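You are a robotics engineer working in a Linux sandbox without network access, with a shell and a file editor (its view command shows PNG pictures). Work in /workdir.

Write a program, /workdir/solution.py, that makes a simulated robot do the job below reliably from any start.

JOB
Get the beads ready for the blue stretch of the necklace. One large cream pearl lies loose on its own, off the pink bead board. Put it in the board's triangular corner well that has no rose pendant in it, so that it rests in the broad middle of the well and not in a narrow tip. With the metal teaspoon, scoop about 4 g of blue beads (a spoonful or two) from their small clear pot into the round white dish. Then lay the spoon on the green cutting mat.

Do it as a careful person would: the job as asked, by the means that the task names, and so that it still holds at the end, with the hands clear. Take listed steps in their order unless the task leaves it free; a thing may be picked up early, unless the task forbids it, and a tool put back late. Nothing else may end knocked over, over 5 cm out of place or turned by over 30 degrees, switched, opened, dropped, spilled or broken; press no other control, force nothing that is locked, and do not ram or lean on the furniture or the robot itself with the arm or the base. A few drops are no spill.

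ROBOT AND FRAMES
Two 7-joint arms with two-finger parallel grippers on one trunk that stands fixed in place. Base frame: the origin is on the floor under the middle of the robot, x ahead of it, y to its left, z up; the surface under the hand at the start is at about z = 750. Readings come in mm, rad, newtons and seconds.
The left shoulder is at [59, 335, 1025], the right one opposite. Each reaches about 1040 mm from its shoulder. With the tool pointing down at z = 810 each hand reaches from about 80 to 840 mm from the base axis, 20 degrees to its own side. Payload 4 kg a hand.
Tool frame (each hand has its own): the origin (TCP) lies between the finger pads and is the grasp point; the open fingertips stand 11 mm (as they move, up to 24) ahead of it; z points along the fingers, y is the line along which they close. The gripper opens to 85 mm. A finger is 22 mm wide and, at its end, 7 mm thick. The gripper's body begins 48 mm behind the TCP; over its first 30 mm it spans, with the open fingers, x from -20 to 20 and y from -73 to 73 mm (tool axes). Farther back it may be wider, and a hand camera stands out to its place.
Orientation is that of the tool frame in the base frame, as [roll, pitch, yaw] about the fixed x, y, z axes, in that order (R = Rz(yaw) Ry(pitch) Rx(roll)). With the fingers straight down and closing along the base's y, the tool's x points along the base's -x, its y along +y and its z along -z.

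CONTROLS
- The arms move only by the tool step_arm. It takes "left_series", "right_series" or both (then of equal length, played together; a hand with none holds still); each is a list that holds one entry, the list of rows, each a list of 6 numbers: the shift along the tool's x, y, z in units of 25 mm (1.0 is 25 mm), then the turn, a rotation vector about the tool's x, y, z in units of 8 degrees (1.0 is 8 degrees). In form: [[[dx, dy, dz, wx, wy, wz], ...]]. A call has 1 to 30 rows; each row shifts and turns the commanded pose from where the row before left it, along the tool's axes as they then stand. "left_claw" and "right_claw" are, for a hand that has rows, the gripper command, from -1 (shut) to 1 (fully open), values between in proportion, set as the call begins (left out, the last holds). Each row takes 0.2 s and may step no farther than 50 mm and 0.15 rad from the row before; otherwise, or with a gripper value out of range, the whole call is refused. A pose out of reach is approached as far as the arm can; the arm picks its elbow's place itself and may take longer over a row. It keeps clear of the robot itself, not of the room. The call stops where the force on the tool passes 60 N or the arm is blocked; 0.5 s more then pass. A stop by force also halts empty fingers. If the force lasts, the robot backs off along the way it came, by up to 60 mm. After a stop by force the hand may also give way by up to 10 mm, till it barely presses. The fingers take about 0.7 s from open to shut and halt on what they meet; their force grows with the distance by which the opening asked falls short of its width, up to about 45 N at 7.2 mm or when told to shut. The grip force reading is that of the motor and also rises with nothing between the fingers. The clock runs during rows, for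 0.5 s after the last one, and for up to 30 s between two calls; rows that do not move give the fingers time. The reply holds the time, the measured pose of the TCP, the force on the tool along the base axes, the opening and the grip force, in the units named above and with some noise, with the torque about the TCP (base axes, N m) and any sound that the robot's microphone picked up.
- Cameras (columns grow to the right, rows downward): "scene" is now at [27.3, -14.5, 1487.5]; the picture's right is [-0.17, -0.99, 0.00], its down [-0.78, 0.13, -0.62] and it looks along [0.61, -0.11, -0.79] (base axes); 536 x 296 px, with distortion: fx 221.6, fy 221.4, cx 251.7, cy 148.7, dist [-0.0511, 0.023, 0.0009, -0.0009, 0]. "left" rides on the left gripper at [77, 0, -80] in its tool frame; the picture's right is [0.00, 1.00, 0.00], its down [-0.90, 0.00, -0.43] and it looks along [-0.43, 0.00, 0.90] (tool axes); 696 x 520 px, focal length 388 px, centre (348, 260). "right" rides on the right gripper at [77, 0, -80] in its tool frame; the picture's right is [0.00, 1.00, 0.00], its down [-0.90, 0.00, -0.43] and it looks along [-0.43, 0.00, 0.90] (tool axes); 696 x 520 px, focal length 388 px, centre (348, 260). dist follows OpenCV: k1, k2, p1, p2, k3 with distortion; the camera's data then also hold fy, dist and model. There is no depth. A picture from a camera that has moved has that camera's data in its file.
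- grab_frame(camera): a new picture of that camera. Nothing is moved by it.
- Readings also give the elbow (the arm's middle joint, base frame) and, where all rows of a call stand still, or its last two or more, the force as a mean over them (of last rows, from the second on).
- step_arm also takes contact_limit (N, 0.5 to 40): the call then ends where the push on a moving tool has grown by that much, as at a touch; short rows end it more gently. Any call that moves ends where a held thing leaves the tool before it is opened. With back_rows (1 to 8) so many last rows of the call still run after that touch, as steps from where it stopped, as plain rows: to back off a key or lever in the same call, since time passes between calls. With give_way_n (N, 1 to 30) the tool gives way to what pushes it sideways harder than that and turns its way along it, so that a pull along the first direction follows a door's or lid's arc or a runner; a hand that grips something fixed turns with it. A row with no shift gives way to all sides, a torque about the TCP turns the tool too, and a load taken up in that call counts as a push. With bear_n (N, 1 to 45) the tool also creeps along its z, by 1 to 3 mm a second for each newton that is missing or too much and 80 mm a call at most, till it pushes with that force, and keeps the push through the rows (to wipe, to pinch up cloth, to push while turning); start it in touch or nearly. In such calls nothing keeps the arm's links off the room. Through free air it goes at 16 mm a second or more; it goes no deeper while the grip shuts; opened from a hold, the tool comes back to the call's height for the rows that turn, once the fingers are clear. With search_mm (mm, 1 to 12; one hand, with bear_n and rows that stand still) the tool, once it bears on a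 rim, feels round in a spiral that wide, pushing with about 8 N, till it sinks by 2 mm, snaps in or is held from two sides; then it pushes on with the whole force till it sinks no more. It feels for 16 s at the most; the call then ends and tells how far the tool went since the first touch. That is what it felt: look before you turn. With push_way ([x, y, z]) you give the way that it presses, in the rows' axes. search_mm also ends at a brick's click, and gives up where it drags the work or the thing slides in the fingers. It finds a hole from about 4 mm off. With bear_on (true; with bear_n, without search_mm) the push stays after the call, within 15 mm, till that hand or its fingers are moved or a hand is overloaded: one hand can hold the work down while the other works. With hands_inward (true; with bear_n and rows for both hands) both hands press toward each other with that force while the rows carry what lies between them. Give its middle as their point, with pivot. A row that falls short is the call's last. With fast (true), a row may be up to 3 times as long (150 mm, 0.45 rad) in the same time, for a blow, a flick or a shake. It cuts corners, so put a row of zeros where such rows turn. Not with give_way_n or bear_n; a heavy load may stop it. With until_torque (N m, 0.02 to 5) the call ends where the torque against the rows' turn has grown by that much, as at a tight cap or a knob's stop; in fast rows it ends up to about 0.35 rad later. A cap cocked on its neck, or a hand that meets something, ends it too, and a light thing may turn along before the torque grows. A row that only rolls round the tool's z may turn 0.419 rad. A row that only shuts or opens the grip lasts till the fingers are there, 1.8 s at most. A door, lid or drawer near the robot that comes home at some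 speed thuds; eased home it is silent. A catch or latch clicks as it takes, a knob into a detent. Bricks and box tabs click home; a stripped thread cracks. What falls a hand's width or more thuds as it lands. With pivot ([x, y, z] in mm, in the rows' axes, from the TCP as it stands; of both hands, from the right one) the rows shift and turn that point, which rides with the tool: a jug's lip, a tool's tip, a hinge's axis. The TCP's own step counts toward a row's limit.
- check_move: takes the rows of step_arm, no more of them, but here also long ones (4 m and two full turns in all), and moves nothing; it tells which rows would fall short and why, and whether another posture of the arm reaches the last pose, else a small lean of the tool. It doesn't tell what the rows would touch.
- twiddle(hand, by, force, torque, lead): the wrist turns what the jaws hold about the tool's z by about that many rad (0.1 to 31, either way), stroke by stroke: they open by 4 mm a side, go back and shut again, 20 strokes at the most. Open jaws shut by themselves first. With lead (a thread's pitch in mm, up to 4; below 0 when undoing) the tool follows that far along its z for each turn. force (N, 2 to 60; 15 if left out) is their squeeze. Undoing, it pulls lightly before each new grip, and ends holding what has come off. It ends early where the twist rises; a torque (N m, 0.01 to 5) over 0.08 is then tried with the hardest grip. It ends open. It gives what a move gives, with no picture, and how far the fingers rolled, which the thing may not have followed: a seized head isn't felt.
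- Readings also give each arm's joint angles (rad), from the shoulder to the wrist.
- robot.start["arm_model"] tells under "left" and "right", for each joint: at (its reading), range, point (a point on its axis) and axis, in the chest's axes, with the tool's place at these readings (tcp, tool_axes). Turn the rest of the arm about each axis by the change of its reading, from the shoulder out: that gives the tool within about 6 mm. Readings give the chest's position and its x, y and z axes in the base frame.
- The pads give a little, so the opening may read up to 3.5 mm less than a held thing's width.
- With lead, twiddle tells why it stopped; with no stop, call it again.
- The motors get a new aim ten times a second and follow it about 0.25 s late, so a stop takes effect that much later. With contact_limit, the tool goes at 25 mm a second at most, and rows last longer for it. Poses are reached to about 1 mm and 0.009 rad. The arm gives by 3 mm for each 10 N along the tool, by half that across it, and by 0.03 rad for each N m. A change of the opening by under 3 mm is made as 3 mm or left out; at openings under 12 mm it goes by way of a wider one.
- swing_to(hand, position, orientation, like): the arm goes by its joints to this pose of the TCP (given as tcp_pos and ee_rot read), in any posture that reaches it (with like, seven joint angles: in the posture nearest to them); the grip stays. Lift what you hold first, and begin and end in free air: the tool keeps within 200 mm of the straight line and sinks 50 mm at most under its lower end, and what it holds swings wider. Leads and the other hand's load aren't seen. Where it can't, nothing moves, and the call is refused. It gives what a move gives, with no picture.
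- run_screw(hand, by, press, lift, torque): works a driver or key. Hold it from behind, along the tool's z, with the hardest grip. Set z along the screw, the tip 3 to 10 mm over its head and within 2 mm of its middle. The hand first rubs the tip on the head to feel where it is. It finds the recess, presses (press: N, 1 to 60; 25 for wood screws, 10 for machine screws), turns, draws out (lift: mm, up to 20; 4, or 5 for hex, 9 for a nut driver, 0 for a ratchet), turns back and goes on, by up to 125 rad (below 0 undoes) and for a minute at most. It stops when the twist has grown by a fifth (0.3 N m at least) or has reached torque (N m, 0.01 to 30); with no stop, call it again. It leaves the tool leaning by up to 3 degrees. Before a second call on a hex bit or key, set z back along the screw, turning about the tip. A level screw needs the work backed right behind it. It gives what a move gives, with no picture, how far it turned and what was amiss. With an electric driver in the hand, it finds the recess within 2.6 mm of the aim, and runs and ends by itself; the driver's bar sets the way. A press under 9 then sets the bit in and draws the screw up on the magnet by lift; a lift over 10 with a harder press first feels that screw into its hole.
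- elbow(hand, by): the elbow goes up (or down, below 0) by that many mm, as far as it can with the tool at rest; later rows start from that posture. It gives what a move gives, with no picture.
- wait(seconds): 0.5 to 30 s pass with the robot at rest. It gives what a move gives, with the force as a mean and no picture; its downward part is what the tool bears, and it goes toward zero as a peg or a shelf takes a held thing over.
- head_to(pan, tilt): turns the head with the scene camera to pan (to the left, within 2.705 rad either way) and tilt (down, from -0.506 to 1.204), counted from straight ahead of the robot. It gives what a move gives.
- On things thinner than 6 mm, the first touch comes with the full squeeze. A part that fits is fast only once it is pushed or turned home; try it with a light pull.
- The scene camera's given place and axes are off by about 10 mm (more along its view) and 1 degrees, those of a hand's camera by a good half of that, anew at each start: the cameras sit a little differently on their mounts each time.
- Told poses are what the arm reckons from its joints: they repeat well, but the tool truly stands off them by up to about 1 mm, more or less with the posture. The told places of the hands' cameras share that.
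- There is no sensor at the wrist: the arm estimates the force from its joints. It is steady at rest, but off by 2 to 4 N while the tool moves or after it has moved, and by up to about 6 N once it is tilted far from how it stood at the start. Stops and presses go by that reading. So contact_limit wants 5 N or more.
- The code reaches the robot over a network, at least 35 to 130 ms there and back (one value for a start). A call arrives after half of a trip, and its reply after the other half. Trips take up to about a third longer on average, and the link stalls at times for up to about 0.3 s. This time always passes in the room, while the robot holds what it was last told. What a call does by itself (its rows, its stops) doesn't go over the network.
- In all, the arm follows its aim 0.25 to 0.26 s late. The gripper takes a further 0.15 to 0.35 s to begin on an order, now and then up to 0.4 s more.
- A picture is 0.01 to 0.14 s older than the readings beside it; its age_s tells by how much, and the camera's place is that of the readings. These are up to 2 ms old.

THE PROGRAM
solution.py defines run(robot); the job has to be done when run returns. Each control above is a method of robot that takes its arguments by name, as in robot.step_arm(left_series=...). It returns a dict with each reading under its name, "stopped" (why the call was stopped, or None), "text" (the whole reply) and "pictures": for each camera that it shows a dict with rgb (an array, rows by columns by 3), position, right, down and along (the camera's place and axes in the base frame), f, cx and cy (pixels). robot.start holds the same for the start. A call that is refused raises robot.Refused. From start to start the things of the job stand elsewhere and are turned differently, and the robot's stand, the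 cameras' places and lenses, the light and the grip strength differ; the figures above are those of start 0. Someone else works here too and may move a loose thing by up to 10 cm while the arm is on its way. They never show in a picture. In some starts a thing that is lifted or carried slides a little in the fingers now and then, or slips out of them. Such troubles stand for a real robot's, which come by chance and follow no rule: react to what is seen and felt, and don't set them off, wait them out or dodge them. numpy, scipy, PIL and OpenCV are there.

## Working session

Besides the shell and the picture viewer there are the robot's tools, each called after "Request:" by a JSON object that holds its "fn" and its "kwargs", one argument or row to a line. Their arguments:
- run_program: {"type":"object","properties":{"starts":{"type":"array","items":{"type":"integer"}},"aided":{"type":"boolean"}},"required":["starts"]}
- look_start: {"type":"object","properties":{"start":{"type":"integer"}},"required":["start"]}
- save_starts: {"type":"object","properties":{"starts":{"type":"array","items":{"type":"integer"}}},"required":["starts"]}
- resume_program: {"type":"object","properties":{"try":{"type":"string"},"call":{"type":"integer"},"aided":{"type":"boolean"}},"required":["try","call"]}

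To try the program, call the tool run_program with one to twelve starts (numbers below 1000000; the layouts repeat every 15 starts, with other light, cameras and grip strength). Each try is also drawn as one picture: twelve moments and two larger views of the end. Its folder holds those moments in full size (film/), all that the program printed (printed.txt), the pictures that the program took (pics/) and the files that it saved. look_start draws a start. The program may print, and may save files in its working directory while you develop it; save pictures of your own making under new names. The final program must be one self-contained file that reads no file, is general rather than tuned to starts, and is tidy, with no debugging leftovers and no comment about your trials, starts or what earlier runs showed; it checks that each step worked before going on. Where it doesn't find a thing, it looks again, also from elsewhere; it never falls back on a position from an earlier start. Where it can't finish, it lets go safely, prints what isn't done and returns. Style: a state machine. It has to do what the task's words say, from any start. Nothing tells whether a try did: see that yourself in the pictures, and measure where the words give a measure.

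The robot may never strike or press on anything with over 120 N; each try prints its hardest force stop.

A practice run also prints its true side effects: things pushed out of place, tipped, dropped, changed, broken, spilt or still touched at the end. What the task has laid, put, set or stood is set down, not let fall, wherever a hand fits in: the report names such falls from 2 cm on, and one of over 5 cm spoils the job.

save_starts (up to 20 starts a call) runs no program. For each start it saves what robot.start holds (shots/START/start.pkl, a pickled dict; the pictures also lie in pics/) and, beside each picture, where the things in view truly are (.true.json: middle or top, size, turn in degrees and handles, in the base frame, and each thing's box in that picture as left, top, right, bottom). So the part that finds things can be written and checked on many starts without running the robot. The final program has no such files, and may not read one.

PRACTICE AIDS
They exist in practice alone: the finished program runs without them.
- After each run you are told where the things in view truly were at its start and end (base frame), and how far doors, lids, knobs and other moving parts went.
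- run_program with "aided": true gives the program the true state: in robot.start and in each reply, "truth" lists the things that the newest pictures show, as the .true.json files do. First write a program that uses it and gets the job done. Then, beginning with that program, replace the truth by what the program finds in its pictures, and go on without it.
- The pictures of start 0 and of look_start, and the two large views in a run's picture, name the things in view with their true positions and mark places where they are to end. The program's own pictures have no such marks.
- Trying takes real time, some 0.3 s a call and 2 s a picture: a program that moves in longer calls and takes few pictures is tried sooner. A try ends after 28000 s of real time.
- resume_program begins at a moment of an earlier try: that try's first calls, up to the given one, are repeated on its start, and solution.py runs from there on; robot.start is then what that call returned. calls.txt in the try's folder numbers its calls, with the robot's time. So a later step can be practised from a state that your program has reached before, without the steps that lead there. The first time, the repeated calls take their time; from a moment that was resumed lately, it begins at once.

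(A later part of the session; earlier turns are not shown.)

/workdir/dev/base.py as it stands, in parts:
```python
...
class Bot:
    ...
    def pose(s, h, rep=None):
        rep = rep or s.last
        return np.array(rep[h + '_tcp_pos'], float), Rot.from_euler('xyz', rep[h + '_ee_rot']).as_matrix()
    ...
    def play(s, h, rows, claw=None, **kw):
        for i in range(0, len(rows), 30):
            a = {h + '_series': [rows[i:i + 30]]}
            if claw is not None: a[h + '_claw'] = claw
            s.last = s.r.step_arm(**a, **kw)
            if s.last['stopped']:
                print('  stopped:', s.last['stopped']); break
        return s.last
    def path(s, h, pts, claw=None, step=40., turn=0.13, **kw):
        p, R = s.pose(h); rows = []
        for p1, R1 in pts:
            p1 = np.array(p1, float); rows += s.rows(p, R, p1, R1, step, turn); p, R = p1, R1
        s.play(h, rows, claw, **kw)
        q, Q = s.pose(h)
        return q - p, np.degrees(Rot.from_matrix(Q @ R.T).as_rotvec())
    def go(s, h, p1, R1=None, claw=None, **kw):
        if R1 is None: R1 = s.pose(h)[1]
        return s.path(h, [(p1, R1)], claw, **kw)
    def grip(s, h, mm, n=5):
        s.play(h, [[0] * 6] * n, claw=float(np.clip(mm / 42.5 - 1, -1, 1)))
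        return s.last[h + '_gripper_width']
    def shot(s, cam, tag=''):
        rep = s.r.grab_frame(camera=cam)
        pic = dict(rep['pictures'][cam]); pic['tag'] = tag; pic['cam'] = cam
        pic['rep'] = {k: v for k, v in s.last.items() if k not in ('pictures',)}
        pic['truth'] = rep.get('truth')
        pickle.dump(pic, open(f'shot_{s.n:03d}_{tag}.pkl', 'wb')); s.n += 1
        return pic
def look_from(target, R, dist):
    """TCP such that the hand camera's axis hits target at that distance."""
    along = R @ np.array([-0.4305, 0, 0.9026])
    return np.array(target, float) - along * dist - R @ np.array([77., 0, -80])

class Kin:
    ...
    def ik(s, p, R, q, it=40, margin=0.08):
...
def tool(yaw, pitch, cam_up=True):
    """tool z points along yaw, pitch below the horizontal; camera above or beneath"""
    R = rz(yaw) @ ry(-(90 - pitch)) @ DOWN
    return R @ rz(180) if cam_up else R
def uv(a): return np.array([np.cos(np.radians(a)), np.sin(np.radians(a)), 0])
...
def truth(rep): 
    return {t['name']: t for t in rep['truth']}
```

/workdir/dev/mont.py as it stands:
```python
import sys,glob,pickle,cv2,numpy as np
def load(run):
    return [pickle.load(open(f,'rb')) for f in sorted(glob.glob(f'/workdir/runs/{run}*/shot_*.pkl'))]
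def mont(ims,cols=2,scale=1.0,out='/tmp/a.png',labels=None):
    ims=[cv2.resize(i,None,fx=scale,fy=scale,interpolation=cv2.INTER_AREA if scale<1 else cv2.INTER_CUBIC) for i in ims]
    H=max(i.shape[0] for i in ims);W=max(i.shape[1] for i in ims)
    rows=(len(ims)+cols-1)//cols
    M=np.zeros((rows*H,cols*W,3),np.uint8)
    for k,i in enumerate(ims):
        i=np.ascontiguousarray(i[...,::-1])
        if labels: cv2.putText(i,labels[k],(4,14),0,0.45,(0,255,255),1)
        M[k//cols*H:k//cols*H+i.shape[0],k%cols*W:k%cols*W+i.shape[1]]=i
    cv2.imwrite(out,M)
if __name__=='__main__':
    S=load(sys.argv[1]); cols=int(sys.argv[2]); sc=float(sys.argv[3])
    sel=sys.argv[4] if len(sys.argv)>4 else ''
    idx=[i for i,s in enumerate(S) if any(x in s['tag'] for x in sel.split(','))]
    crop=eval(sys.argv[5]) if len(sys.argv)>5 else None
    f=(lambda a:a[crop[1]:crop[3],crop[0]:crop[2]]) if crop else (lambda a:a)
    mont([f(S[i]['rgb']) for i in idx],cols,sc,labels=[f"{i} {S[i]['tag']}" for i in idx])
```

```bash
cd /workdir && python3 - <<'E'
import sys; sys.path.insert(0,'/workdir/dev')
from mont import *
S=load('005')+load('006')
mont([s['rgb'] for s in S[:4]],2,0.8,labels=[s['tag'] for s in S])
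E
cat runs/006_start2/calls.txt | tr '\n' ';'
```

```text
1 4.0 s step_arm;2 4.8 s step_arm;3 6.0 s step_arm;4 6.0 s grab_frame;5 6.8 s step_arm;6 9.6 s step_arm;7 9.6 s grab_frame;8 12.2 s step_arm;9 14.2 s step_arm;10 15.0 s step_arm;11 17.1 s step_arm;12 17.2 s grab_frame;13 19.4 s step_arm;14 21.1 s step_arm;15 22.7 s step_arm;16 24.2 s step_arm;17 26.2 s step_arm;18 26.3 s grab_frame;19 32.8 s step_arm;20 34.6 s step_arm;21 37.9 s step_arm;22 40.0 s step_arm;23 42.6 s wait;24 44.7 s step_arm;25 44.8 s grab_frame;26 47.5 s step_arm;27 49.9 s step_arm;28 51.9 s step_arm;29 58.4 s step_arm;30 59.7 s step_arm;31 66.2 s step_arm;32 69.3 s step_arm;33 70.8 s wait;34 70.9 s grab_frame;35 76.4 s step_arm;36 77.9 s step_arm;37 79.3 s step_arm;38 80.4 s step_arm;39 83.4 s step_arm;40 86.0 s wait;41 88.3 s step_arm;42 88.3 s grab_frame;43 91.4 s step_arm;44 96.2 s step_arm;45 96.2 s grab_frame;46 97.2 s step_arm;47 97.3 s grab_frame;48 99.5 s step_arm;49 99.6 s grab_frame;50 101.9 s step_arm;51 102.0 s grab_frame;52 106.0 s step_arm;53 106.0 s grab_frame;
```

View /tmp/a.png

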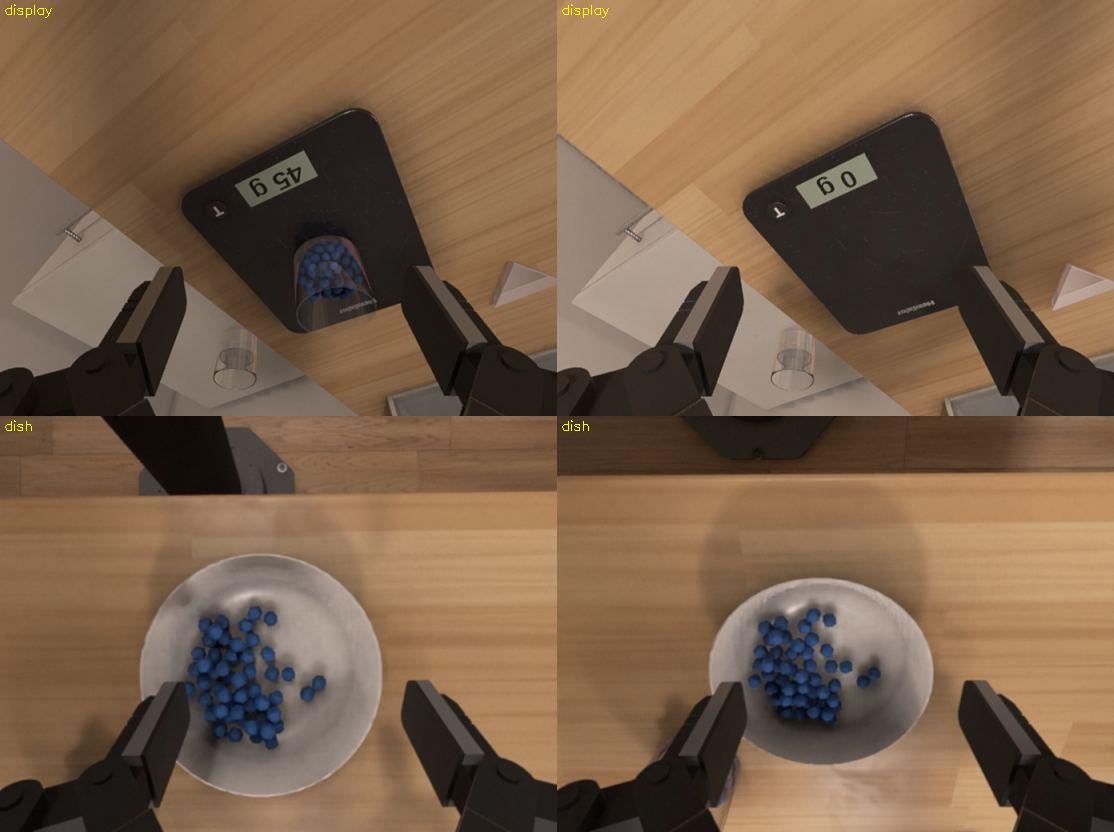

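```bash
cd /workdir && cat > dev/e5.py <<'E'
def run(robot):
    b = Bot(robot)
    R2 = tool(-35, 55, False); sc = np.array([710., -800, 768 + 35])
    b.go('right', sc + [0, 0, 1], R2, step=15); b.grip('right', 55)
    b.go('right', sc + [0, 0, 100], R2, step=15)
    ax = uv(-35); side = np.cross([0, 0, 1], ax)
    off = -(30 * side + np.array([0, 0, 25.]))
    def at(lip, ang):
        Q = Rot.from_rotvec(-ax * np.radians(ang)).as_matrix()
        return (np.array(lip) + Q @ off + [0, 0, 50 * max(0, 1 - ang / 70)], Q @ R2)
    pts = [at([740, -810, 822], a) for a in range(0, 91, 10)]
    print(b.path('right', pts, turn=0.1))
    way = [[740,-830],[740,-780],[715,-780],[715,-830],[690,-830],[690,-780],[665,-780],[665,-820]]
    print(b.path('right', [at(w+[822], 94+2*i) for i,w in enumerate(way)], step=6))
    print(b.path('right', [at([665,-820,850], a) for a in range(100,-1,-10)]))
    print(b.go('right', [600, -640, 900], tool(-30,55,False)))
    print(b.go('right', [520, -640, 786], tool(-30,75,False)@np.eye(3) if False else tool(-30,55,False), step=15)); b.grip('right',85)
    b.go('right', [520, -640, 920])
    for p in (80,90):
        R = tool(-35, p, False)
        print(b.go('right', look_from([680,-800,768], R, 230), R)); b.shot('right', 'display')
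    R = tool(-50, 110, False)
    print(b.go('right', look_from([520,-640,790], R, 180), R)); b.shot('right', 'pot')
E
cat dev/base.py dev/e5.py > solution.py
```

```text
(no output)
```

Request:
{"fn": "resume_program", "kwargs": {
  "try": "004_start2",
  "call": 24
}}

```text
start 2: the program ran to its end; ended at 88 s after 17 calls; force stops 0; side effects: spilled 22 ml or g; blue bead pot was pushed out of place; something was spilt; picture: runs/007_start2/film.png
truly, at the start (base frame, mm): 8 mm cream pearl bead middle [500.0, -160.0, 754.0], turned -90.0 degrees; bead board corner well top [644.0, -92.0, 755.0], turned -90.0 degrees; teaspoon middle [481.0, 440.0, 757.0], turned 57.0 degrees; pot of blue beads middle [470.0, 74.0, 780.0], turned 87.0 degrees; sorting dish middle [345.0, 124.0, 766.0], turned -16.0 degrees; cutting mat middle [768.0, 0.0, 751.0], turned -90.0 degrees; beading line spool middle [721.0, 216.0, 773.0], turned -90.0 degrees; 8 mm pink pearl bead middle [747.0, -235.0, 758.0], turned -122.0 degrees; rose pendant middle [630.0, 65.0, 769.0], turned -90.0 degrees; gold eye pin middle [716.0, -6.0, 756.0], turned -90.0 degrees; 8 mm purple pearl bead middle [750.0, -284.0, 758.0], turned -86.0 degrees; 8 mm purple pearl bead middle [747.0, -293.0, 758.0], turned -171.0 degrees; bead design board middle [766.0, -7.0, 759.0], turned -90.0 degrees; 10 mm pink pearl bead middle [787.0, -253.0, 759.0], turned -88.0 degrees; 10 mm pink pearl bead middle [792.0, -238.0, 759.0], turned -43.0 degrees; 10 mm pink pearl bead middle [799.0, -230.0, 759.0], turned -167.0 degrees
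truly, at the end (base frame, mm): bead board corner well top [644.0, -92.0, 755.0], turned -90.0 degrees; teaspoon middle [481.0, 440.0, 757.0], turned 57.0 degrees; pot of blue beads middle [520.0, -640.0, 780.0], turned 49.0 degrees; sorting dish middle [345.0, 124.0, 766.0], turned -16.0 degrees; cutting mat middle [768.0, 0.0, 751.0], turned -90.0 degrees; ruler middle [670.0, -559.0, 751.0], turned 3.0 degrees; kitchen scale middle [700.0, -800.0, 759.0], turned -96.0 degrees; pliers middle [628.0, -438.0, 758.0], turned -20.0 degrees; microfibre cloth middle [658.0, 533.0, 753.0], its own corners [[553.0, 631.0, 754.0], [558.0, 434.0, 753.0], [756.0, 438.0, 753.0], [752.0, 635.0, 754.0]], 100% lying open; beading line spool middle [721.0, 216.0, 773.0], turned -90.0 degrees; gift box middle [640.0, 700.0, 764.0], turned -84.0 degrees; bangle stand middle [799.0, 318.0, 808.0], turned -90.0 degrees
truly, parts that move: bottom right bead cabinet drawer slides from 0 (shut) to 125 (open) mm: 0 at the start, 0 to 0 on the way, 0 at the end; bottom third bead cabinet drawer slides from 0 (shut) to 125 (open) mm: 0 at the start, 0 to 0 on the way, 0 at the end; middle right bead cabinet drawer slides from 0 (shut) to 125 (open) mm: 0 at the start, 0 to 0 on the way, 0 at the end; middle third bead cabinet drawer slides from 0 (shut) to 125 (open) mm: 0 at the start, 0 to 0 on the way, 0 at the end; bead organiser lid turns from 0 (shut) to 110 (open) degrees: -0 at the start, -0 to -0 on the way, -0 at the end; kitchen scale tare button slides from 0 (shut) to 2 (open) mm: -0 at the start, -0 to -0 on the way, -0 at the end
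(array([ 0.23941091,  0.17880111, -0.7       ]), array([-0.38940016,  0.00089419, -0.26313865]))
(array([ 7.52024419,  2.88254016, 19.24287965]), array([-0.12733363, -1.78480125,  0.57551446]))
(array([ -7.59270691,  -2.52543867, -18.7       ]), array([ 0.50433112,  1.59580207, -0.32554573]))
(array([ 0. ,  0.1, -0.7]), array([-0.14988097,  0.07761746, -0.1177278 ]))
(array([0.5, 0.2, 0.4]), array([-0.14988097,  0.07761746, -0.1177278 ]))
(array([0.00974391, 0.95572662, 0.36336496]), array([0.28220476, 0.04954284, 0.0510042 ]))
(array([-10.46636774,   8.27271475,  -3.098     ]), array([-3.52438272, -5.08625   ,  0.13134323]))
(array([-0.43431437,  0.15410822,  0.33783908]), array([-0.07040182, -0.10036286, -0.29393594]))
```

```bash
cd /workdir && python3 - <<'E'
import sys; sys.path.insert(0,'/workdir/dev')
from mont import *
S=load('007')
mont([S[0]['rgb'][100:400,180:560],S[1]['rgb'][100:400,180:560],S[2]['rgb'][100:400,180:560]],2,2.2)
E
```

```text
(no output)
```

View /tmp/a.png

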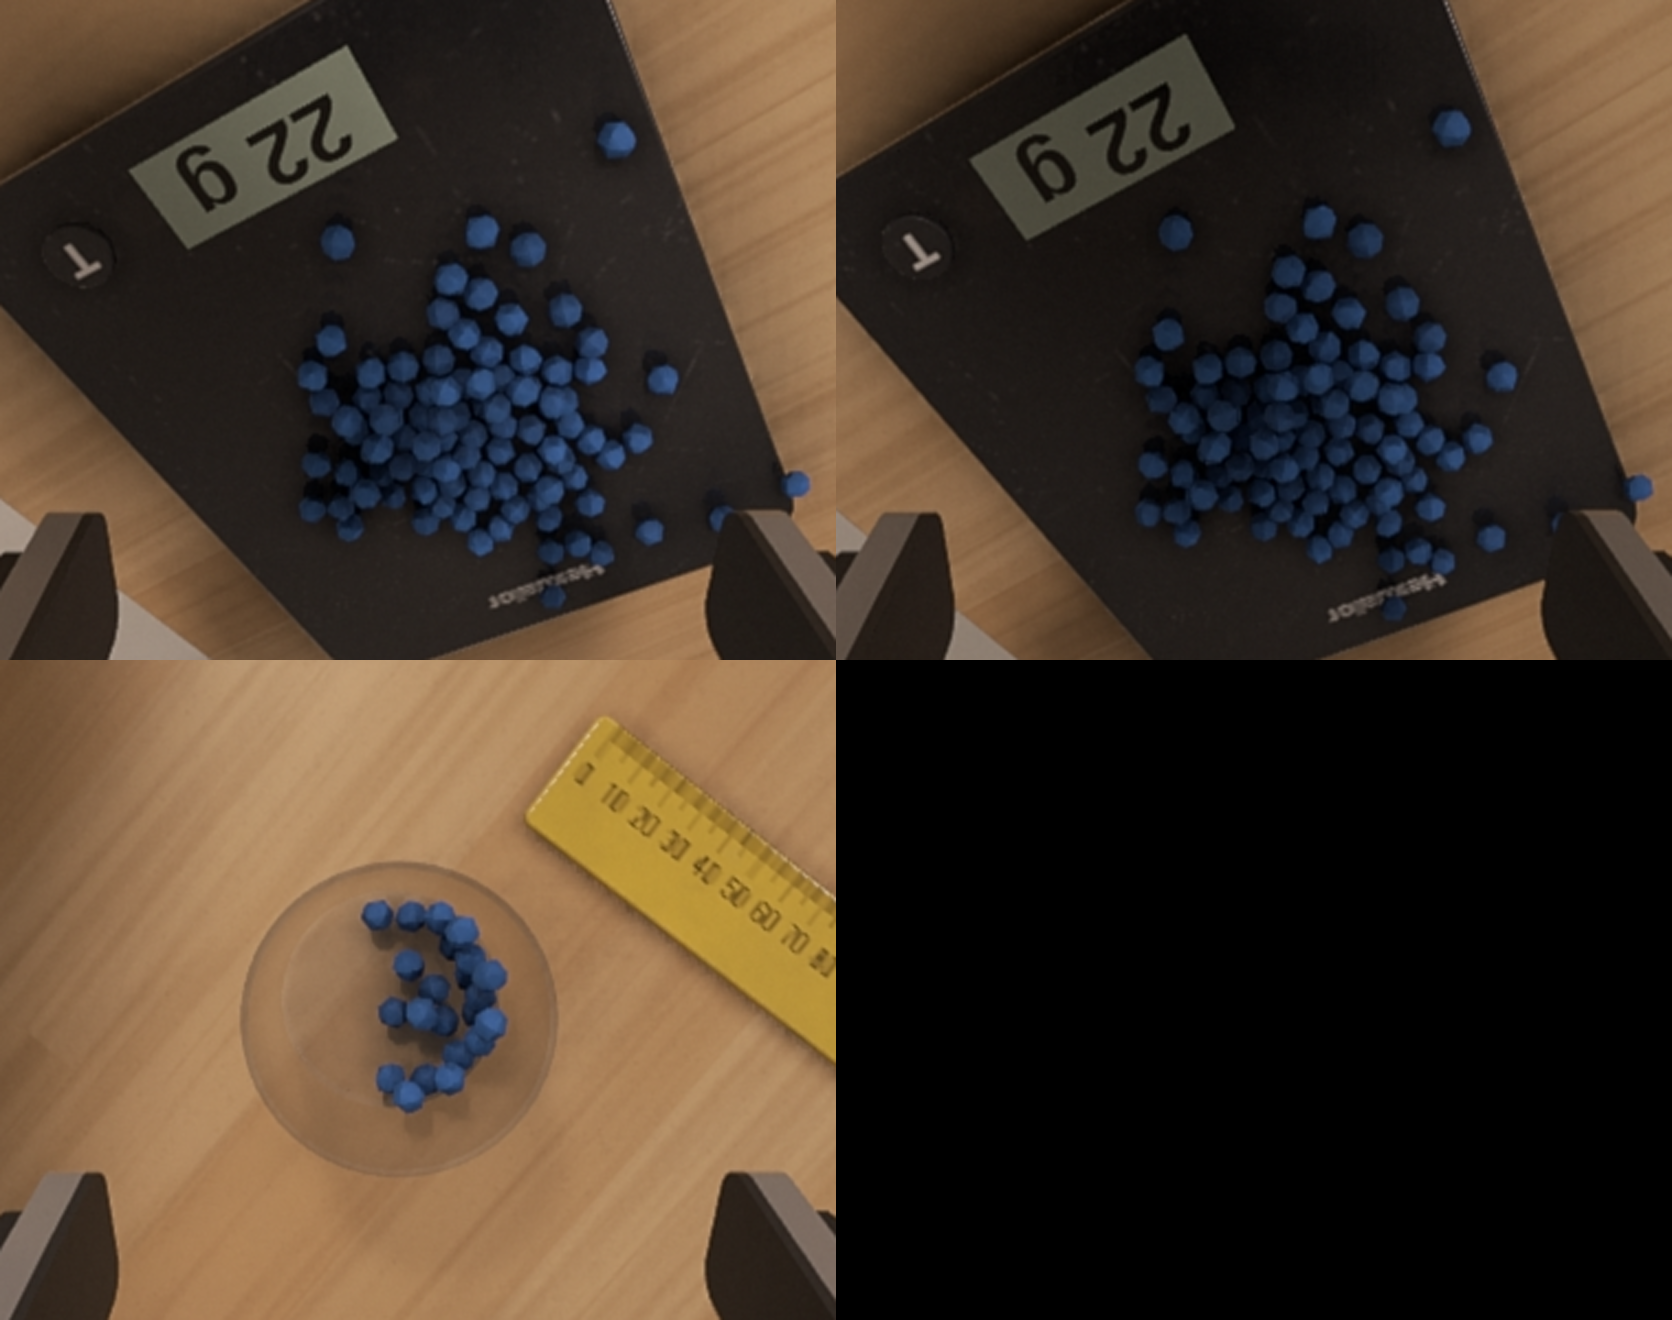

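```bash
cd /workdir && tail -3 runs/007_start2/calls.txt; python3 - <<'E'
import sys; sys.path.insert(0,'/workdir/dev')
from mont import *
p=load('007')[0]
def hit(u,v,z):
    d=p['along']+p['right']*(u-348)/p['f']+p['down']*(v-260)/p['f']; return p['position']+d*(z-p['position'][2])/d[2]
for x,y in [(450,420),(555,430),(380,420),(450,500),(450,330)]: print(hit(180+x/2.2,100+y/2.2,776))
E
cat > dev/e6.py <<'E'
def run(robot):
    b = Bot(robot)
    R2 = tool(-35, 55, False); ax = uv(-35); side = np.cross([0, 0, 1], ax)
    c = np.array([717., -808, 768]) - 8*ax
    b.go('right', c + [0,0,90], R2, claw=-1)
    for k,(a,d) in enumerate([(c-45*side, c+45*side),(c-35*ax, c+35*ax),(c+20*side-35*ax, c+20*side+35*ax),(c-20*side-35*ax, c-20*side+35*ax),(c-45*side-15*ax, c+45*side-15*ax),(c-45*side+15*ax, c+45*side+15*ax)]):
        b.path('right', [(a+[0,0,60],R2),(a+[0,0,35],R2)], step=15)
        b.path('right', [(d+[0,0,35],R2),(d+[0,0,60],R2)], step=8)
    b.go('right', c + [0,0,90], R2, claw=1)
    for p,dd in ((80,230),(88,180)):
        R = tool(-35, p, False)
        print(b.go('right', look_from([700,-800,768], R, dd), R)); b.shot('right', 'display')
E
cat dev/base.py dev/e6.py > solution.py
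```

```text
39 86.4 s grab_frame
40 88.0 s step_arm
41 88.1 s grab_frame
[ 706.68721897 -790.103813    776.        ]
[ 726.37891516 -768.26936747  776.        ]
[ 695.69399977 -805.77611233  776.        ]
[ 732.67859629 -806.24911534  776.        ]
[ 681.49736287 -774.45639896  776.        ]
```

```bash
cd /workdir && sed -i 's/np.array(\[717., -808, 768\]) - 8\*ax/np.array([712., -790, 768]) - 5*ax/' dev/e6.py && cat dev/base.py dev/e6.py > solution.py
```

```text
(no output)
```

Request:
{"fn": "resume_program", "kwargs": {
  "try": "007_start2",
  "call": 36
}}

```text
start 2: the program ran to its end; ended at 126 s after 18 calls; force stops 0; side effects: spilled 24 ml or g; blue bead pot was pushed out of place; something was spilt; picture: runs/008_start2/film.png
truly, at the start (base frame, mm): 8 mm cream pearl bead middle [500.0, -160.0, 754.0], turned -90.0 degrees; bead board corner well top [644.0, -92.0, 755.0], turned -90.0 degrees; teaspoon middle [481.0, 440.0, 757.0], turned 57.0 degrees; pot of blue beads middle [470.0, 74.0, 780.0], turned 87.0 degrees; sorting dish middle [345.0, 124.0, 766.0], turned -16.0 degrees; cutting mat middle [768.0, 0.0, 751.0], turned -90.0 degrees; beading line spool middle [721.0, 216.0, 773.0], turned -90.0 degrees; 8 mm pink pearl bead middle [747.0, -235.0, 758.0], turned -122.0 degrees; rose pendant middle [630.0, 65.0, 769.0], turned -90.0 degrees; gold eye pin middle [716.0, -6.0, 756.0], turned -90.0 degrees; 8 mm purple pearl bead middle [750.0, -284.0, 758.0], turned -86.0 degrees; 8 mm purple pearl bead middle [747.0, -293.0, 758.0], turned -171.0 degrees; bead design board middle [766.0, -7.0, 759.0], turned -90.0 degrees; 10 mm pink pearl bead middle [787.0, -253.0, 759.0], turned -88.0 degrees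; 10 mm pink pearl bead middle [792.0, -238.0, 759.0], turned -43.0 degrees; 10 mm pink pearl bead middle [799.0, -230.0, 759.0], turned -167.0 degrees
truly, at the end (base frame, mm): bead board corner well top [644.0, -92.0, 755.0], turned -90.0 degrees; teaspoon middle [481.0, 440.0, 757.0], turned 57.0 degrees; pot of blue beads middle [520.0, -640.0, 780.0], turned 50.0 degrees; sorting dish middle [345.0, 124.0, 766.0], turned -16.0 degrees; cutting mat middle [768.0, 0.0, 751.0], turned -90.0 degrees; kitchen scale middle [700.0, -800.0, 759.0], turned -96.0 degrees; kitchen scale tare button middle [609.0, -846.0, 769.0], slid to -0.0 (shut 0.0, open 2.0); ruler middle [666.0, -545.0, 751.0], turned 1.0 degrees; empty bead tray middle [875.0, -646.0, 755.0], turned -28.0 degrees; empty bead tray middle [910.0, -568.0, 755.0], turned -80.0 degrees; microfibre cloth middle [658.0, 533.0, 753.0], its own corners [[553.0, 631.0, 754.0], [558.0, 434.0, 753.0], [756.0, 438.0, 753.0], [752.0, 635.0, 754.0]], 100% lying open; pliers middle [628.0, -438.0, 758.0], turned -20.0 degrees; beading line spool middle [721.0, 216.0, 773.0], turned -90.0 degrees; gift box middle [640.0, 700.0, 764.0], turned -84.0 degrees; bangle stand middle [799.0, 318.0, 808.0], turned -90.0 degrees; middle third bead cabinet drawer middle [1115.0, -729.0, 887.0], slid to 0.0 (shut 0.0, open 125.0)
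truly, parts that move: bottom right bead cabinet drawer slides from 0 (shut) to 125 (open) mm: 0 at the start, 0 to 0 on the way, 0 at the end; bottom third bead cabinet drawer slides from 0 (shut) to 125 (open) mm: 0 at the start, 0 to 0 on the way, 0 at the end; middle right bead cabinet drawer slides from 0 (shut) to 125 (open) mm: 0 at the start, 0 to 0 on the way, 0 at the end; middle third bead cabinet drawer slides from 0 (shut) to 125 (open) mm: 0 at the start, 0 to 0 on the way, 0 at the end; bead organiser lid turns from 0 (shut) to 110 (open) degrees: -0 at the start, -0 to -0 on the way, -0 at the end; bottom second bead cabinet drawer slides from 0 (shut) to 125 (open) mm: 0 at the start, 0 to 0 on the way, 0 at the end; kitchen scale tare button slides from 0 (shut) to 2 (open) mm: -0 at the start, -0 to -0 on the way, -0 at the end
(array([ 0.00974391, -1.54427338,  0.06336496]), array([-0.04031968, -0.21425821,  0.0316195 ]))
(array([-27.54126532,  17.46831318,  31.09933803]), array([-3.88053937, -5.47290524, -0.10203104]))
```

```bash
cd /workdir && python3 - <<'E'
import sys; sys.path.insert(0,'/workdir/dev')
from mont import *
S=load('008')
mont([S[0]['rgb'][70:400,160:560],S[1]['rgb'][70:400,160:560]],2,2.2)
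E
```

```text
(no output)
```

View /tmp/a.png

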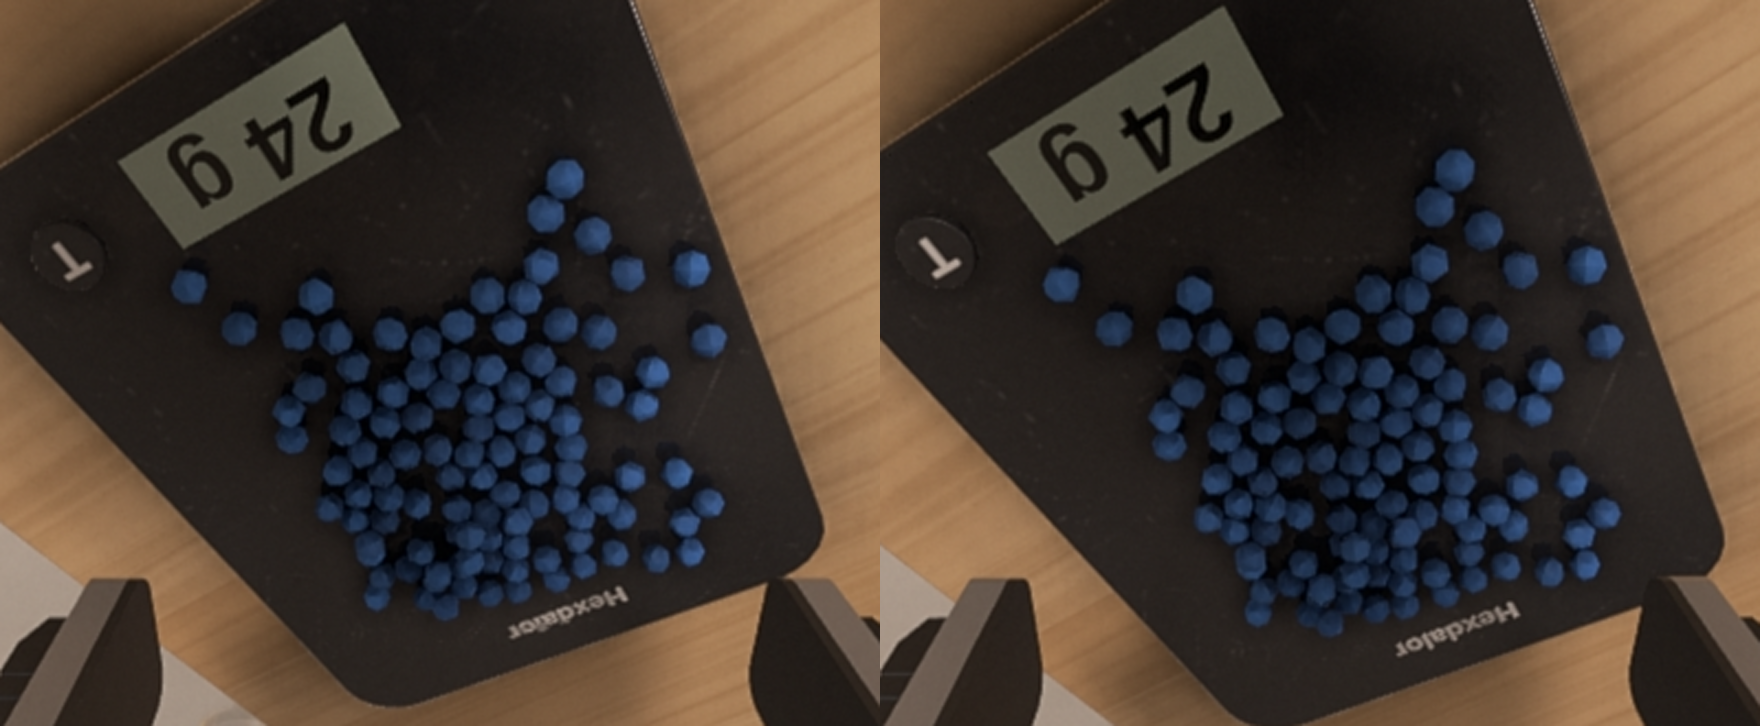

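```bash
cd /workdir && cat > dev/e7.py <<'E'
def run(robot):
    b = Bot(robot)
    now = lambda n: truth(b.last)[n]
    al = 45
    def plan():
        t = now('teaspoon'); sp = np.array(t['centre']); u = uv(t['yaw'])
        R = tool(t['yaw'], al)
        corner = sp - 28 * u; corner[2] = 750
        return corner - R @ np.array([-11, 0, 24.]), R
    # turn the hand the right way round
    for k in range(2):
        g, R = plan()
        k_ = Kin(robot.start, 'left'); 
        if k == 0:
            q, e = k_.ik(g + [0,0,80], R, [0.3,0.6,0,1.7,0,0.2,0]); print(q.round(2), e)
            try:
                b.last = robot.swing_to(hand='left', position=list(g + [0,0,80]), orientation=list(Rot.from_matrix(R).as_euler('xyz')), like=list(q))
            except robot.Refused as ex: print('refused', ex)
            print(b.last['text'])
        print(b.go('left', g + [0, 0, 40], R, claw=-0.3))
    b.shot('left', 'above')
    g, R = plan()
    print(b.go('left', g + [0, 0, 8], R, step=12))
    print(b.go('left', g + [0, 0, -6], R, step=2, contact_limit=6), b.last['left_contact_force'])
    for k in range(4):
        b.last = robot.wait(seconds=0.5); print(b.pose('left')[0] - g, b.last['left_contact_force'])
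        if k<3: b.play('left', [list(R.T @ [0,0,0.5] / 25) + [0,0,0]])
    b.shot('left', 'down')
    print(b.grip('left', 0), b.last['left_gripper_force'], b.last['left_contact_force'], b.pose('left')[0] - g)
    b.shot('left', 'gripped')
    b.go('left', g + [0, 0, 100], R, step=15); b.shot('left', 'held')
    print(now('teaspoon'), b.pose('left'))
    R = tool(-45, al); p = np.array([420., 60, 900])
    print(b.go('left', p, R)); print(now('teaspoon'), b.pose('left'))
    Rr = tool(45, 25.5, False)
    mid = p + 45 * uv(-45) + [0,0,-18]
    print(b.go('right', look_from(mid, Rr, 330), Rr)); b.shot('right', 'side')
    print(b.go('right', look_from(mid, Rr, 220), Rr)); b.shot('right', 'side')
    print(b.last['text'])
E
cat dev/base.py dev/e7.py > solution.py
```

```text
(no output)
```

Request:
{"fn": "run_program", "kwargs": {
  "starts": [4],
  "aided": true
}}

```text
start 4: the program ran to its end; ended at 28 s after 23 calls; force stops 0; side effects: none; picture: runs/009_start4/film.png
truly, at the start (base frame, mm): 8 mm cream pearl bead middle [600.0, -210.0, 754.0], turned -90.0 degrees; bead board corner well top [744.0, -142.0, 755.0], turned -90.0 degrees; teaspoon middle [497.0, 356.0, 757.0], turned -52.0 degrees; pot of blue beads middle [531.0, -141.0, 780.0], turned -44.0 degrees; sorting dish middle [418.0, 71.0, 766.0], turned 177.0 degrees; cutting mat middle [868.0, -50.0, 751.0], turned -90.0 degrees; rose pendant middle [730.0, 15.0, 769.0], turned -90.0 degrees; beading line spool middle [821.0, 166.0, 773.0], turned -90.0 degrees; pliers middle [728.0, -488.0, 758.0], turned -20.0 degrees
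truly, at the end (base frame, mm): 8 mm cream pearl bead middle [600.0, -210.0, 754.0], turned -90.0 degrees; bead board corner well top [744.0, -142.0, 755.0], turned -90.0 degrees; teaspoon middle [486.0, 376.0, 757.0], turned -53.0 degrees; pot of blue beads middle [531.0, -141.0, 780.0], turned -44.0 degrees; sorting dish middle [418.0, 71.0, 766.0], turned 177.0 degrees; cutting mat middle [868.0, -50.0, 751.0], turned -90.0 degrees; rose pendant middle [730.0, 15.0, 769.0], turned -90.0 degrees; beading line spool middle [821.0, 166.0, 773.0], turned -90.0 degrees
 lies on the row's line, as far along as the tool got
(array([0.59792056, 0.69199818, 6.25126266]), array([ 0.10758493, -0.10069858,  0.12095685])) [-0.9, 1.2, 2.5]
[0.69792056 0.39199818 0.25126266] [-1.0, 1.0, 2.6]
[0.69792056 0.39199818 0.25126266] [-1.1, 1.0, 2.4]
[0.39792056 0.39199818 1.05126266] [-1.0, 1.8, 2.0]
[0.39792056 0.39199818 1.05126266] [-1.0, 1.8, 1.9]
7.6 39.7 [-1.6, 1.7, 1.6] [0.59792056 0.39199818 1.75126266]
  stopped: stopped in row 7 (left hand): the held thing left the tool; the commanded pose is now the measured one
{'name': 'teaspoon', 'centre': [486.0, 376.0, 757.0], 'size': [140.0, 29.0, 14.0], 'yaw': -53.0, 'tilt': 13, 'foot_top_z': [747.0, 768.0], 'handles': [[474.0, 392.0, 757.0]]} (array([474.2, 384.6, 860.8]), array([[ 0.43328805, -0.79106029,  0.43183918],
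       [-0.55736849, -0.61173294, -0.56135834],
       [ 0.70823854,  0.00253631, -0.70596865]]))
(array([ 0.3, -0.3,  0.7]), array([-0.18525606,  0.13482543,  0.36911983]))
{'name': 'teaspoon', 'centre': [486.0, 376.0, 757.0], 'size': [140.0, 29.0, 14.0], 'yaw': -53.0, 'tilt': 13, 'foot_top_z': [747.0, 768.0], 'handles': [[474.0, 392.0, 757.0]]} (array([420.3,  59.7, 900.7]), array([[ 0.50486784, -0.70253207,  0.50155474],
       [-0.49447612, -0.71164111, -0.49905941],
       [ 0.70753222,  0.0039522 , -0.70667004]]))
(array([ 73.92934986, -46.73103983,  51.336425  ]), array([ -9.80984994,  24.10694235, -15.78408459]))
(array([  -2.85305759, -121.81344728,   52.03822362]), array([ -9.72529367,  23.63702303, -15.26125248]))
time: 27.8
left_tcp_pos: [419.3, 59.6, 900.7]
left_ee_rot: [3.134, -0.785, -0.776]
left_contact_force: [-1.7, 1.1, 1.3]
left_moment: [0.19, -0.16, 0.01]
left_gripper_width: 0.0
left_gripper_force: 32.2
left_joint angles: [-0.014, 0.442, -0.67, 2.482, -0.147, -0.473, 0.438]
left_elbow: [236.0, 339.2, 1406.9]
right_tcp_pos: [367.9, -174.7, 969.1]
right_ee_rot: [2.998, 0.689, -2.743]
right_contact_force: [-1.4, 1.0, -0.9]
right_moment: [-0.01, -0.41, -0.03]
right_gripper_width: 85.3
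right_gripper_force: 0.1
right_joint angles: [-1.321, 0.438, -1.948, 2.532, 1.485, 0.333, 1.73]
right_elbow: [88.8, -501.0, 1408.1]
right hand out of reach, approached as far as the arm can: row 1 (row 1: joint 4 at its end (1 is at the shoulder); short by 25.0 mm and 0.105 rad)
right joints allow a turn about the tool's z of: [6.109, -1.396]
chest position: [-0.1, -0.1, 1024.8]
chest axes: [[1.0, 0.0, 0.0], [0.0, 1.0, 0.0], [0.0, 0.0, 1.0]]
head pan, tilt: [-0.199, 1.018]
```

```bash
cd /workdir && python3 dev/mont.py 009 2 1; cat runs/009*/printed.txt | grep -v -E '^(right_|left_|chest|head)' | cut -c1-220
```

```text
[-1.45  1.15 -1.29  2.12  0.71  0.44  0.82] 3.2703680936710394e-05
time: 5.7
(array([ 0.29792056, -0.50800182,  0.35126266]), array([-0.1120203 , -0.00561867, -0.14644036]))
(array([ 0.59792056,  0.49199818, -0.84873734]), array([-0.1120203 , -0.00561867, -0.14644036]))
(array([-1.50207944, -0.90800182,  0.35126266]), array([ 0.25269792, -0.19317802,  0.34012335]))
  stopped: stopped in row 7 (left hand): the force on the tool changed by as much as was asked; the commanded pose now lies on the row's line, as far along as the tool got
(array([0.59792056, 0.69199818, 6.25126266]), array([ 0.10758493, -0.10069858,  0.12095685])) [-0.9, 1.2, 2.5]
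[0.69792056 0.39199818 0.25126266] [-1.0, 1.0, 2.6]
[0.69792056 0.39199818 0.25126266] [-1.1, 1.0, 2.4]
[0.39792056 0.39199818 1.05126266] [-1.0, 1.8, 2.0]
[0.39792056 0.39199818 1.05126266] [-1.0, 1.8, 1.9]
7.6 39.7 [-1.6, 1.7, 1.6] [0.59792056 0.39199818 1.75126266]
  stopped: stopped in row 7 (left hand): the held thing left the tool; the commanded pose is now the measured one
{'name': 'teaspoon', 'centre': [486.0, 376.0, 757.0], 'size': [140.0, 29.0, 14.0], 'yaw': -53.0, 'tilt': 13, 'foot_top_z': [747.0, 768.0], 'handles': [[474.0, 392.0, 757.0]]} (array([474.2, 384.6, 860.8]), array([[ 0.433
       [-0.55736849, -0.61173294, -0.56135834],
       [ 0.70823854,  0.00253631, -0.70596865]]))
(array([ 0.3, -0.3,  0.7]), array([-0.18525606,  0.13482543,  0.36911983]))
{'name': 'teaspoon', 'centre': [486.0, 376.0, 757.0], 'size': [140.0, 29.0, 14.0], 'yaw': -53.0, 'tilt': 13, 'foot_top_z': [747.0, 768.0], 'handles': [[474.0, 392.0, 757.0]]} (array([420.3,  59.7, 900.7]), array([[ 0.504
       [-0.49447612, -0.71164111, -0.49905941],
       [ 0.70753222,  0.0039522 , -0.70667004]]))
(array([ 73.92934986, -46.73103983,  51.336425  ]), array([ -9.80984994,  24.10694235, -15.78408459]))
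(array([  -2.85305759, -121.81344728,   52.03822362]), array([ -9.72529367,  23.63702303, -15.26125248]))
time: 27.8
right hand out of reach, approached as far as the arm can: row 1 (row 1: joint 4 at its end (1 is at the shoulder); short by 25.0 mm and 0.105 rad)
right joints allow a turn about the tool's z of: [6.109, -1.396]
```

View /tmp/a.png

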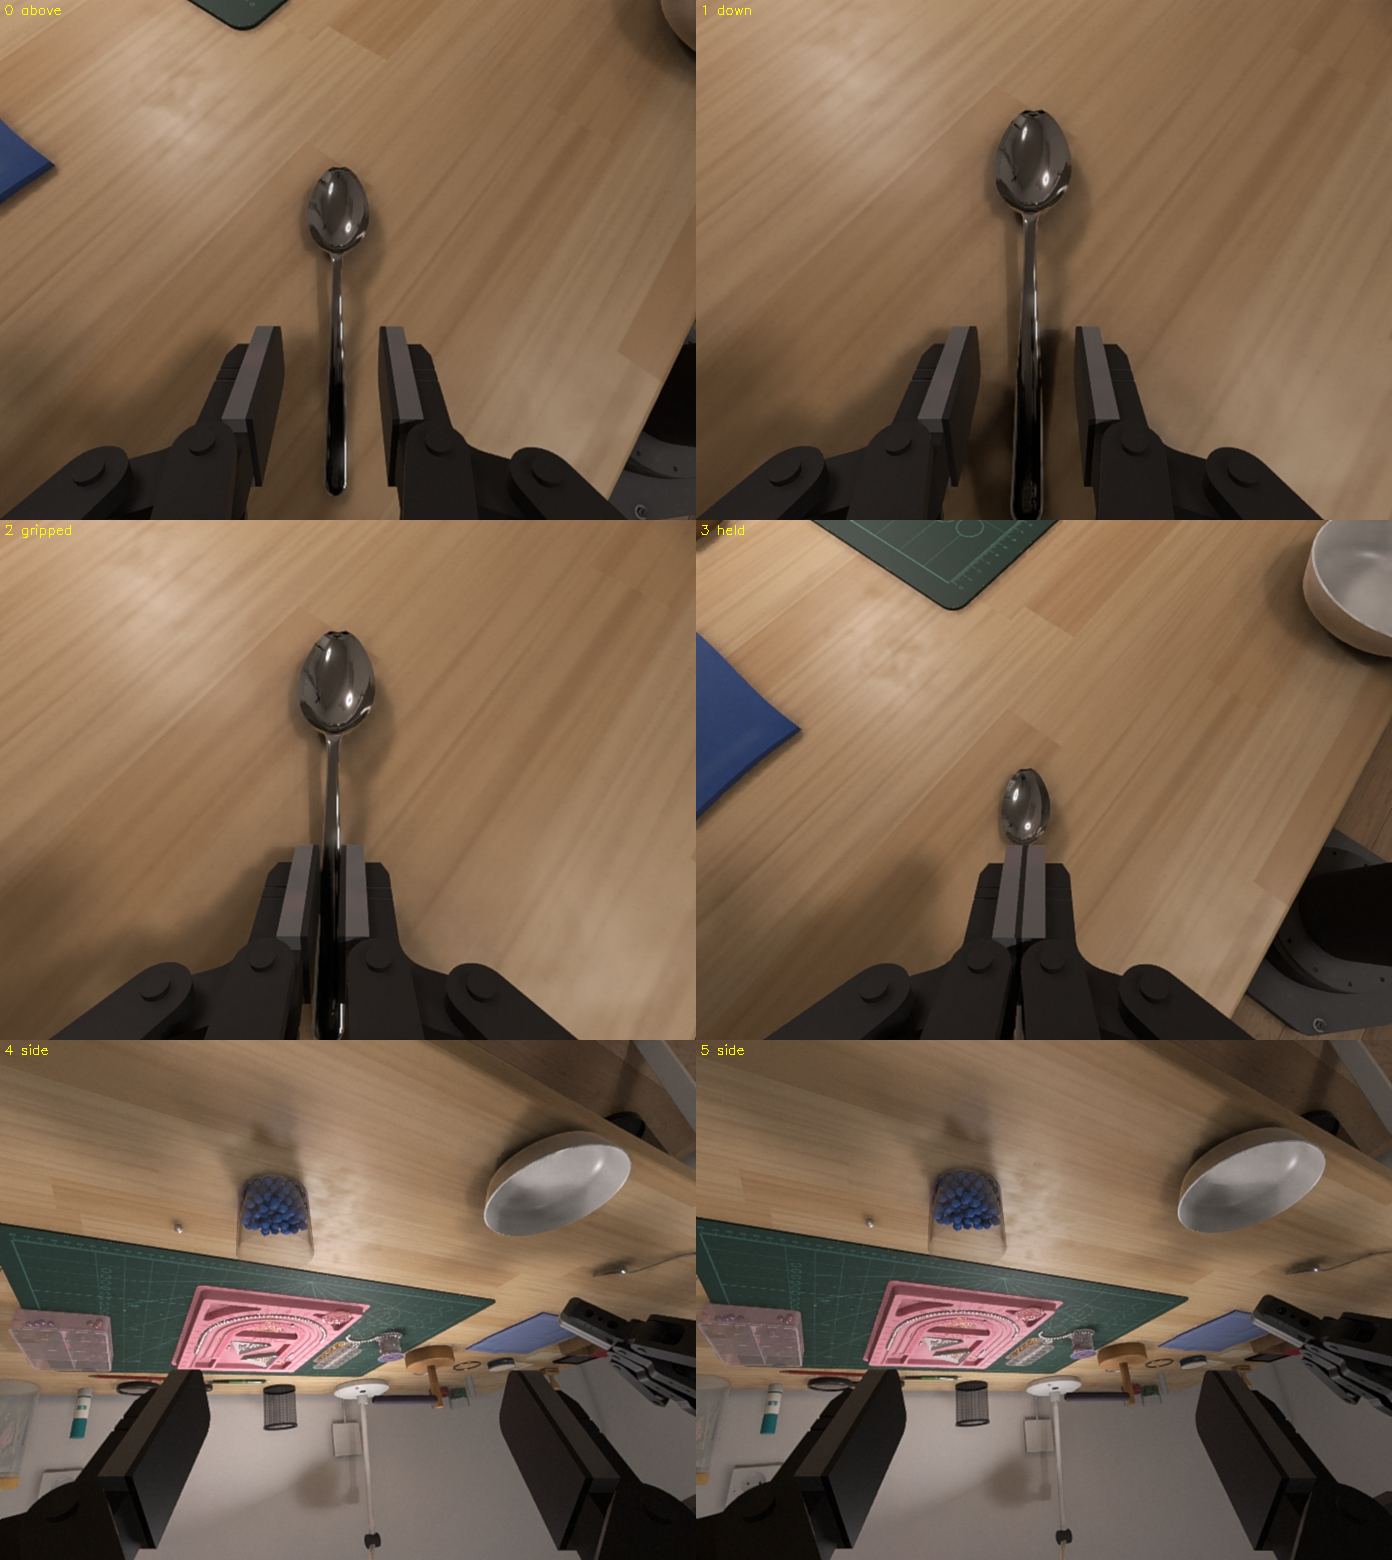

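```bash
cd /workdir && cat runs/009*/calls.txt | tr '\n' ';'; cat > dev/e8.py <<'E'
def run(robot):
    b = Bot(robot)
    now = lambda n: truth(b.last)[n]
    g, R = b.pose('left')
    Rr = tool(80, 42, False)
    k_ = Kin(robot.start, 'right'); p = look_from([490,365,790], Rr, 240)
    q, e = k_.ik(p, Rr, robot.start['right_joint angles']); print(q.round(2), e, p)
    print(b.path('right', [(p+[0,-100,100], Rr),(p, Rr)])); b.shot('right','side')
    for dz in (5, 15, 30, 60, 100):
        b.go('left', g + [0, 0, dz], R, step=10); b.shot('right', 'side%d'%dz); t = now('teaspoon')
        print(dz, t['centre'], t['tilt'], b.last['left_gripper_width'], b.last['left_gripper_force'])
E
cat dev/base.py dev/e8.py > solution.py
```

```text
1 5.7 s swing_to;2 7.2 s step_arm;3 7.9 s step_arm;4 8.0 s grab_frame;5 9.2 s step_arm;6 11.1 s step_arm;7 12.1 s wait;8 12.9 s step_arm;9 13.9 s wait;10 14.7 s step_arm;11 15.8 s wait;12 16.5 s step_arm;13 17.6 s wait;14 17.6 s grab_frame;15 19.8 s step_arm;16 19.8 s grab_frame;17 21.8 s step_arm;18 21.9 s grab_frame;19 24.3 s step_arm;20 26.4 s step_arm;21 26.5 s grab_frame;22 27.8 s step_arm;23 27.9 s grab_frame;
```

Request:
{"fn": "resume_program", "kwargs": {
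  "try": "009_start4",
  "call": 16,
  "aided": true
}}

```text
start 4: the program ran to its end; ended at 30 s after 12 calls; force stops 0; side effects: none; picture: runs/010_start4/film.png
truly, at the start (base frame, mm): 8 mm cream pearl bead middle [600.0, -210.0, 754.0], turned -90.0 degrees; bead board corner well top [744.0, -142.0, 755.0], turned -90.0 degrees; teaspoon middle [497.0, 356.0, 757.0], turned -52.0 degrees; pot of blue beads middle [531.0, -141.0, 780.0], turned -44.0 degrees; sorting dish middle [418.0, 71.0, 766.0], turned 177.0 degrees; cutting mat middle [868.0, -50.0, 751.0], turned -90.0 degrees; rose pendant middle [730.0, 15.0, 769.0], turned -90.0 degrees; beading line spool middle [821.0, 166.0, 773.0], turned -90.0 degrees; pliers middle [728.0, -488.0, 758.0], turned -20.0 degrees
truly, at the end (base frame, mm): teaspoon middle [491.0, 376.0, 757.0], turned -53.0 degrees; pot of blue beads middle [531.0, -141.0, 780.0], turned -44.0 degrees; sorting dish middle [418.0, 71.0, 766.0], turned 177.0 degrees; cutting mat middle [868.0, -50.0, 751.0], turned -90.0 degrees; microfibre cloth middle [758.0, 483.0, 753.0], its own corners [[653.0, 581.0, 754.0], [658.0, 384.0, 753.0], [856.0, 388.0, 753.0], [852.0, 585.0, 754.0]], 100% lying open; beading line spool middle [821.0, 166.0, 773.0], turned -90.0 degrees; gift box middle [740.0, 650.0, 764.0], turned -84.0 degrees; bangle stand middle [899.0, 268.0, 808.0], turned -90.0 degrees
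[ 0.23  1.09 -0.98  1.6   1.49  0.23  2.59] 0.0006058388098474311 [469.31104625 247.66711272 861.85972816]
(array([0.48895375, 0.03288728, 0.84027184]), array([-0.21601975,  0.01471549,  0.10826424]))
5 [497.0, 356.0, 762.0] 1 7.6 39.7
15 [498.0, 357.0, 773.0] 1 7.6 39.7
30 [498.0, 355.0, 788.0] 1 7.6 39.9
  stopped: stopped in row 3 (left hand): the held thing left the tool; the commanded pose is now the measured one
60 [490.0, 376.0, 757.0] 10 0.0 32.2
100 [491.0, 376.0, 757.0] 13 0.0 31.7
```

```bash
cd /workdir && python3 dev/mont.py 010 2 1.6 side "(150,170,560,420)"; cat runs/010*/printed.txt | cut -c1-220
```

```text
[ 0.23  1.09 -0.98  1.6   1.49  0.23  2.59] 0.0006058388098474311 [469.31104625 247.66711272 861.85972816]
(array([0.48895375, 0.03288728, 0.84027184]), array([-0.21601975,  0.01471549,  0.10826424]))
5 [497.0, 356.0, 762.0] 1 7.6 39.7
15 [498.0, 357.0, 773.0] 1 7.6 39.7
30 [498.0, 355.0, 788.0] 1 7.6 39.9
  stopped: stopped in row 3 (left hand): the held thing left the tool; the commanded pose is now the measured one
60 [490.0, 376.0, 757.0] 10 0.0 32.2
100 [491.0, 376.0, 757.0] 13 0.0 31.7
```

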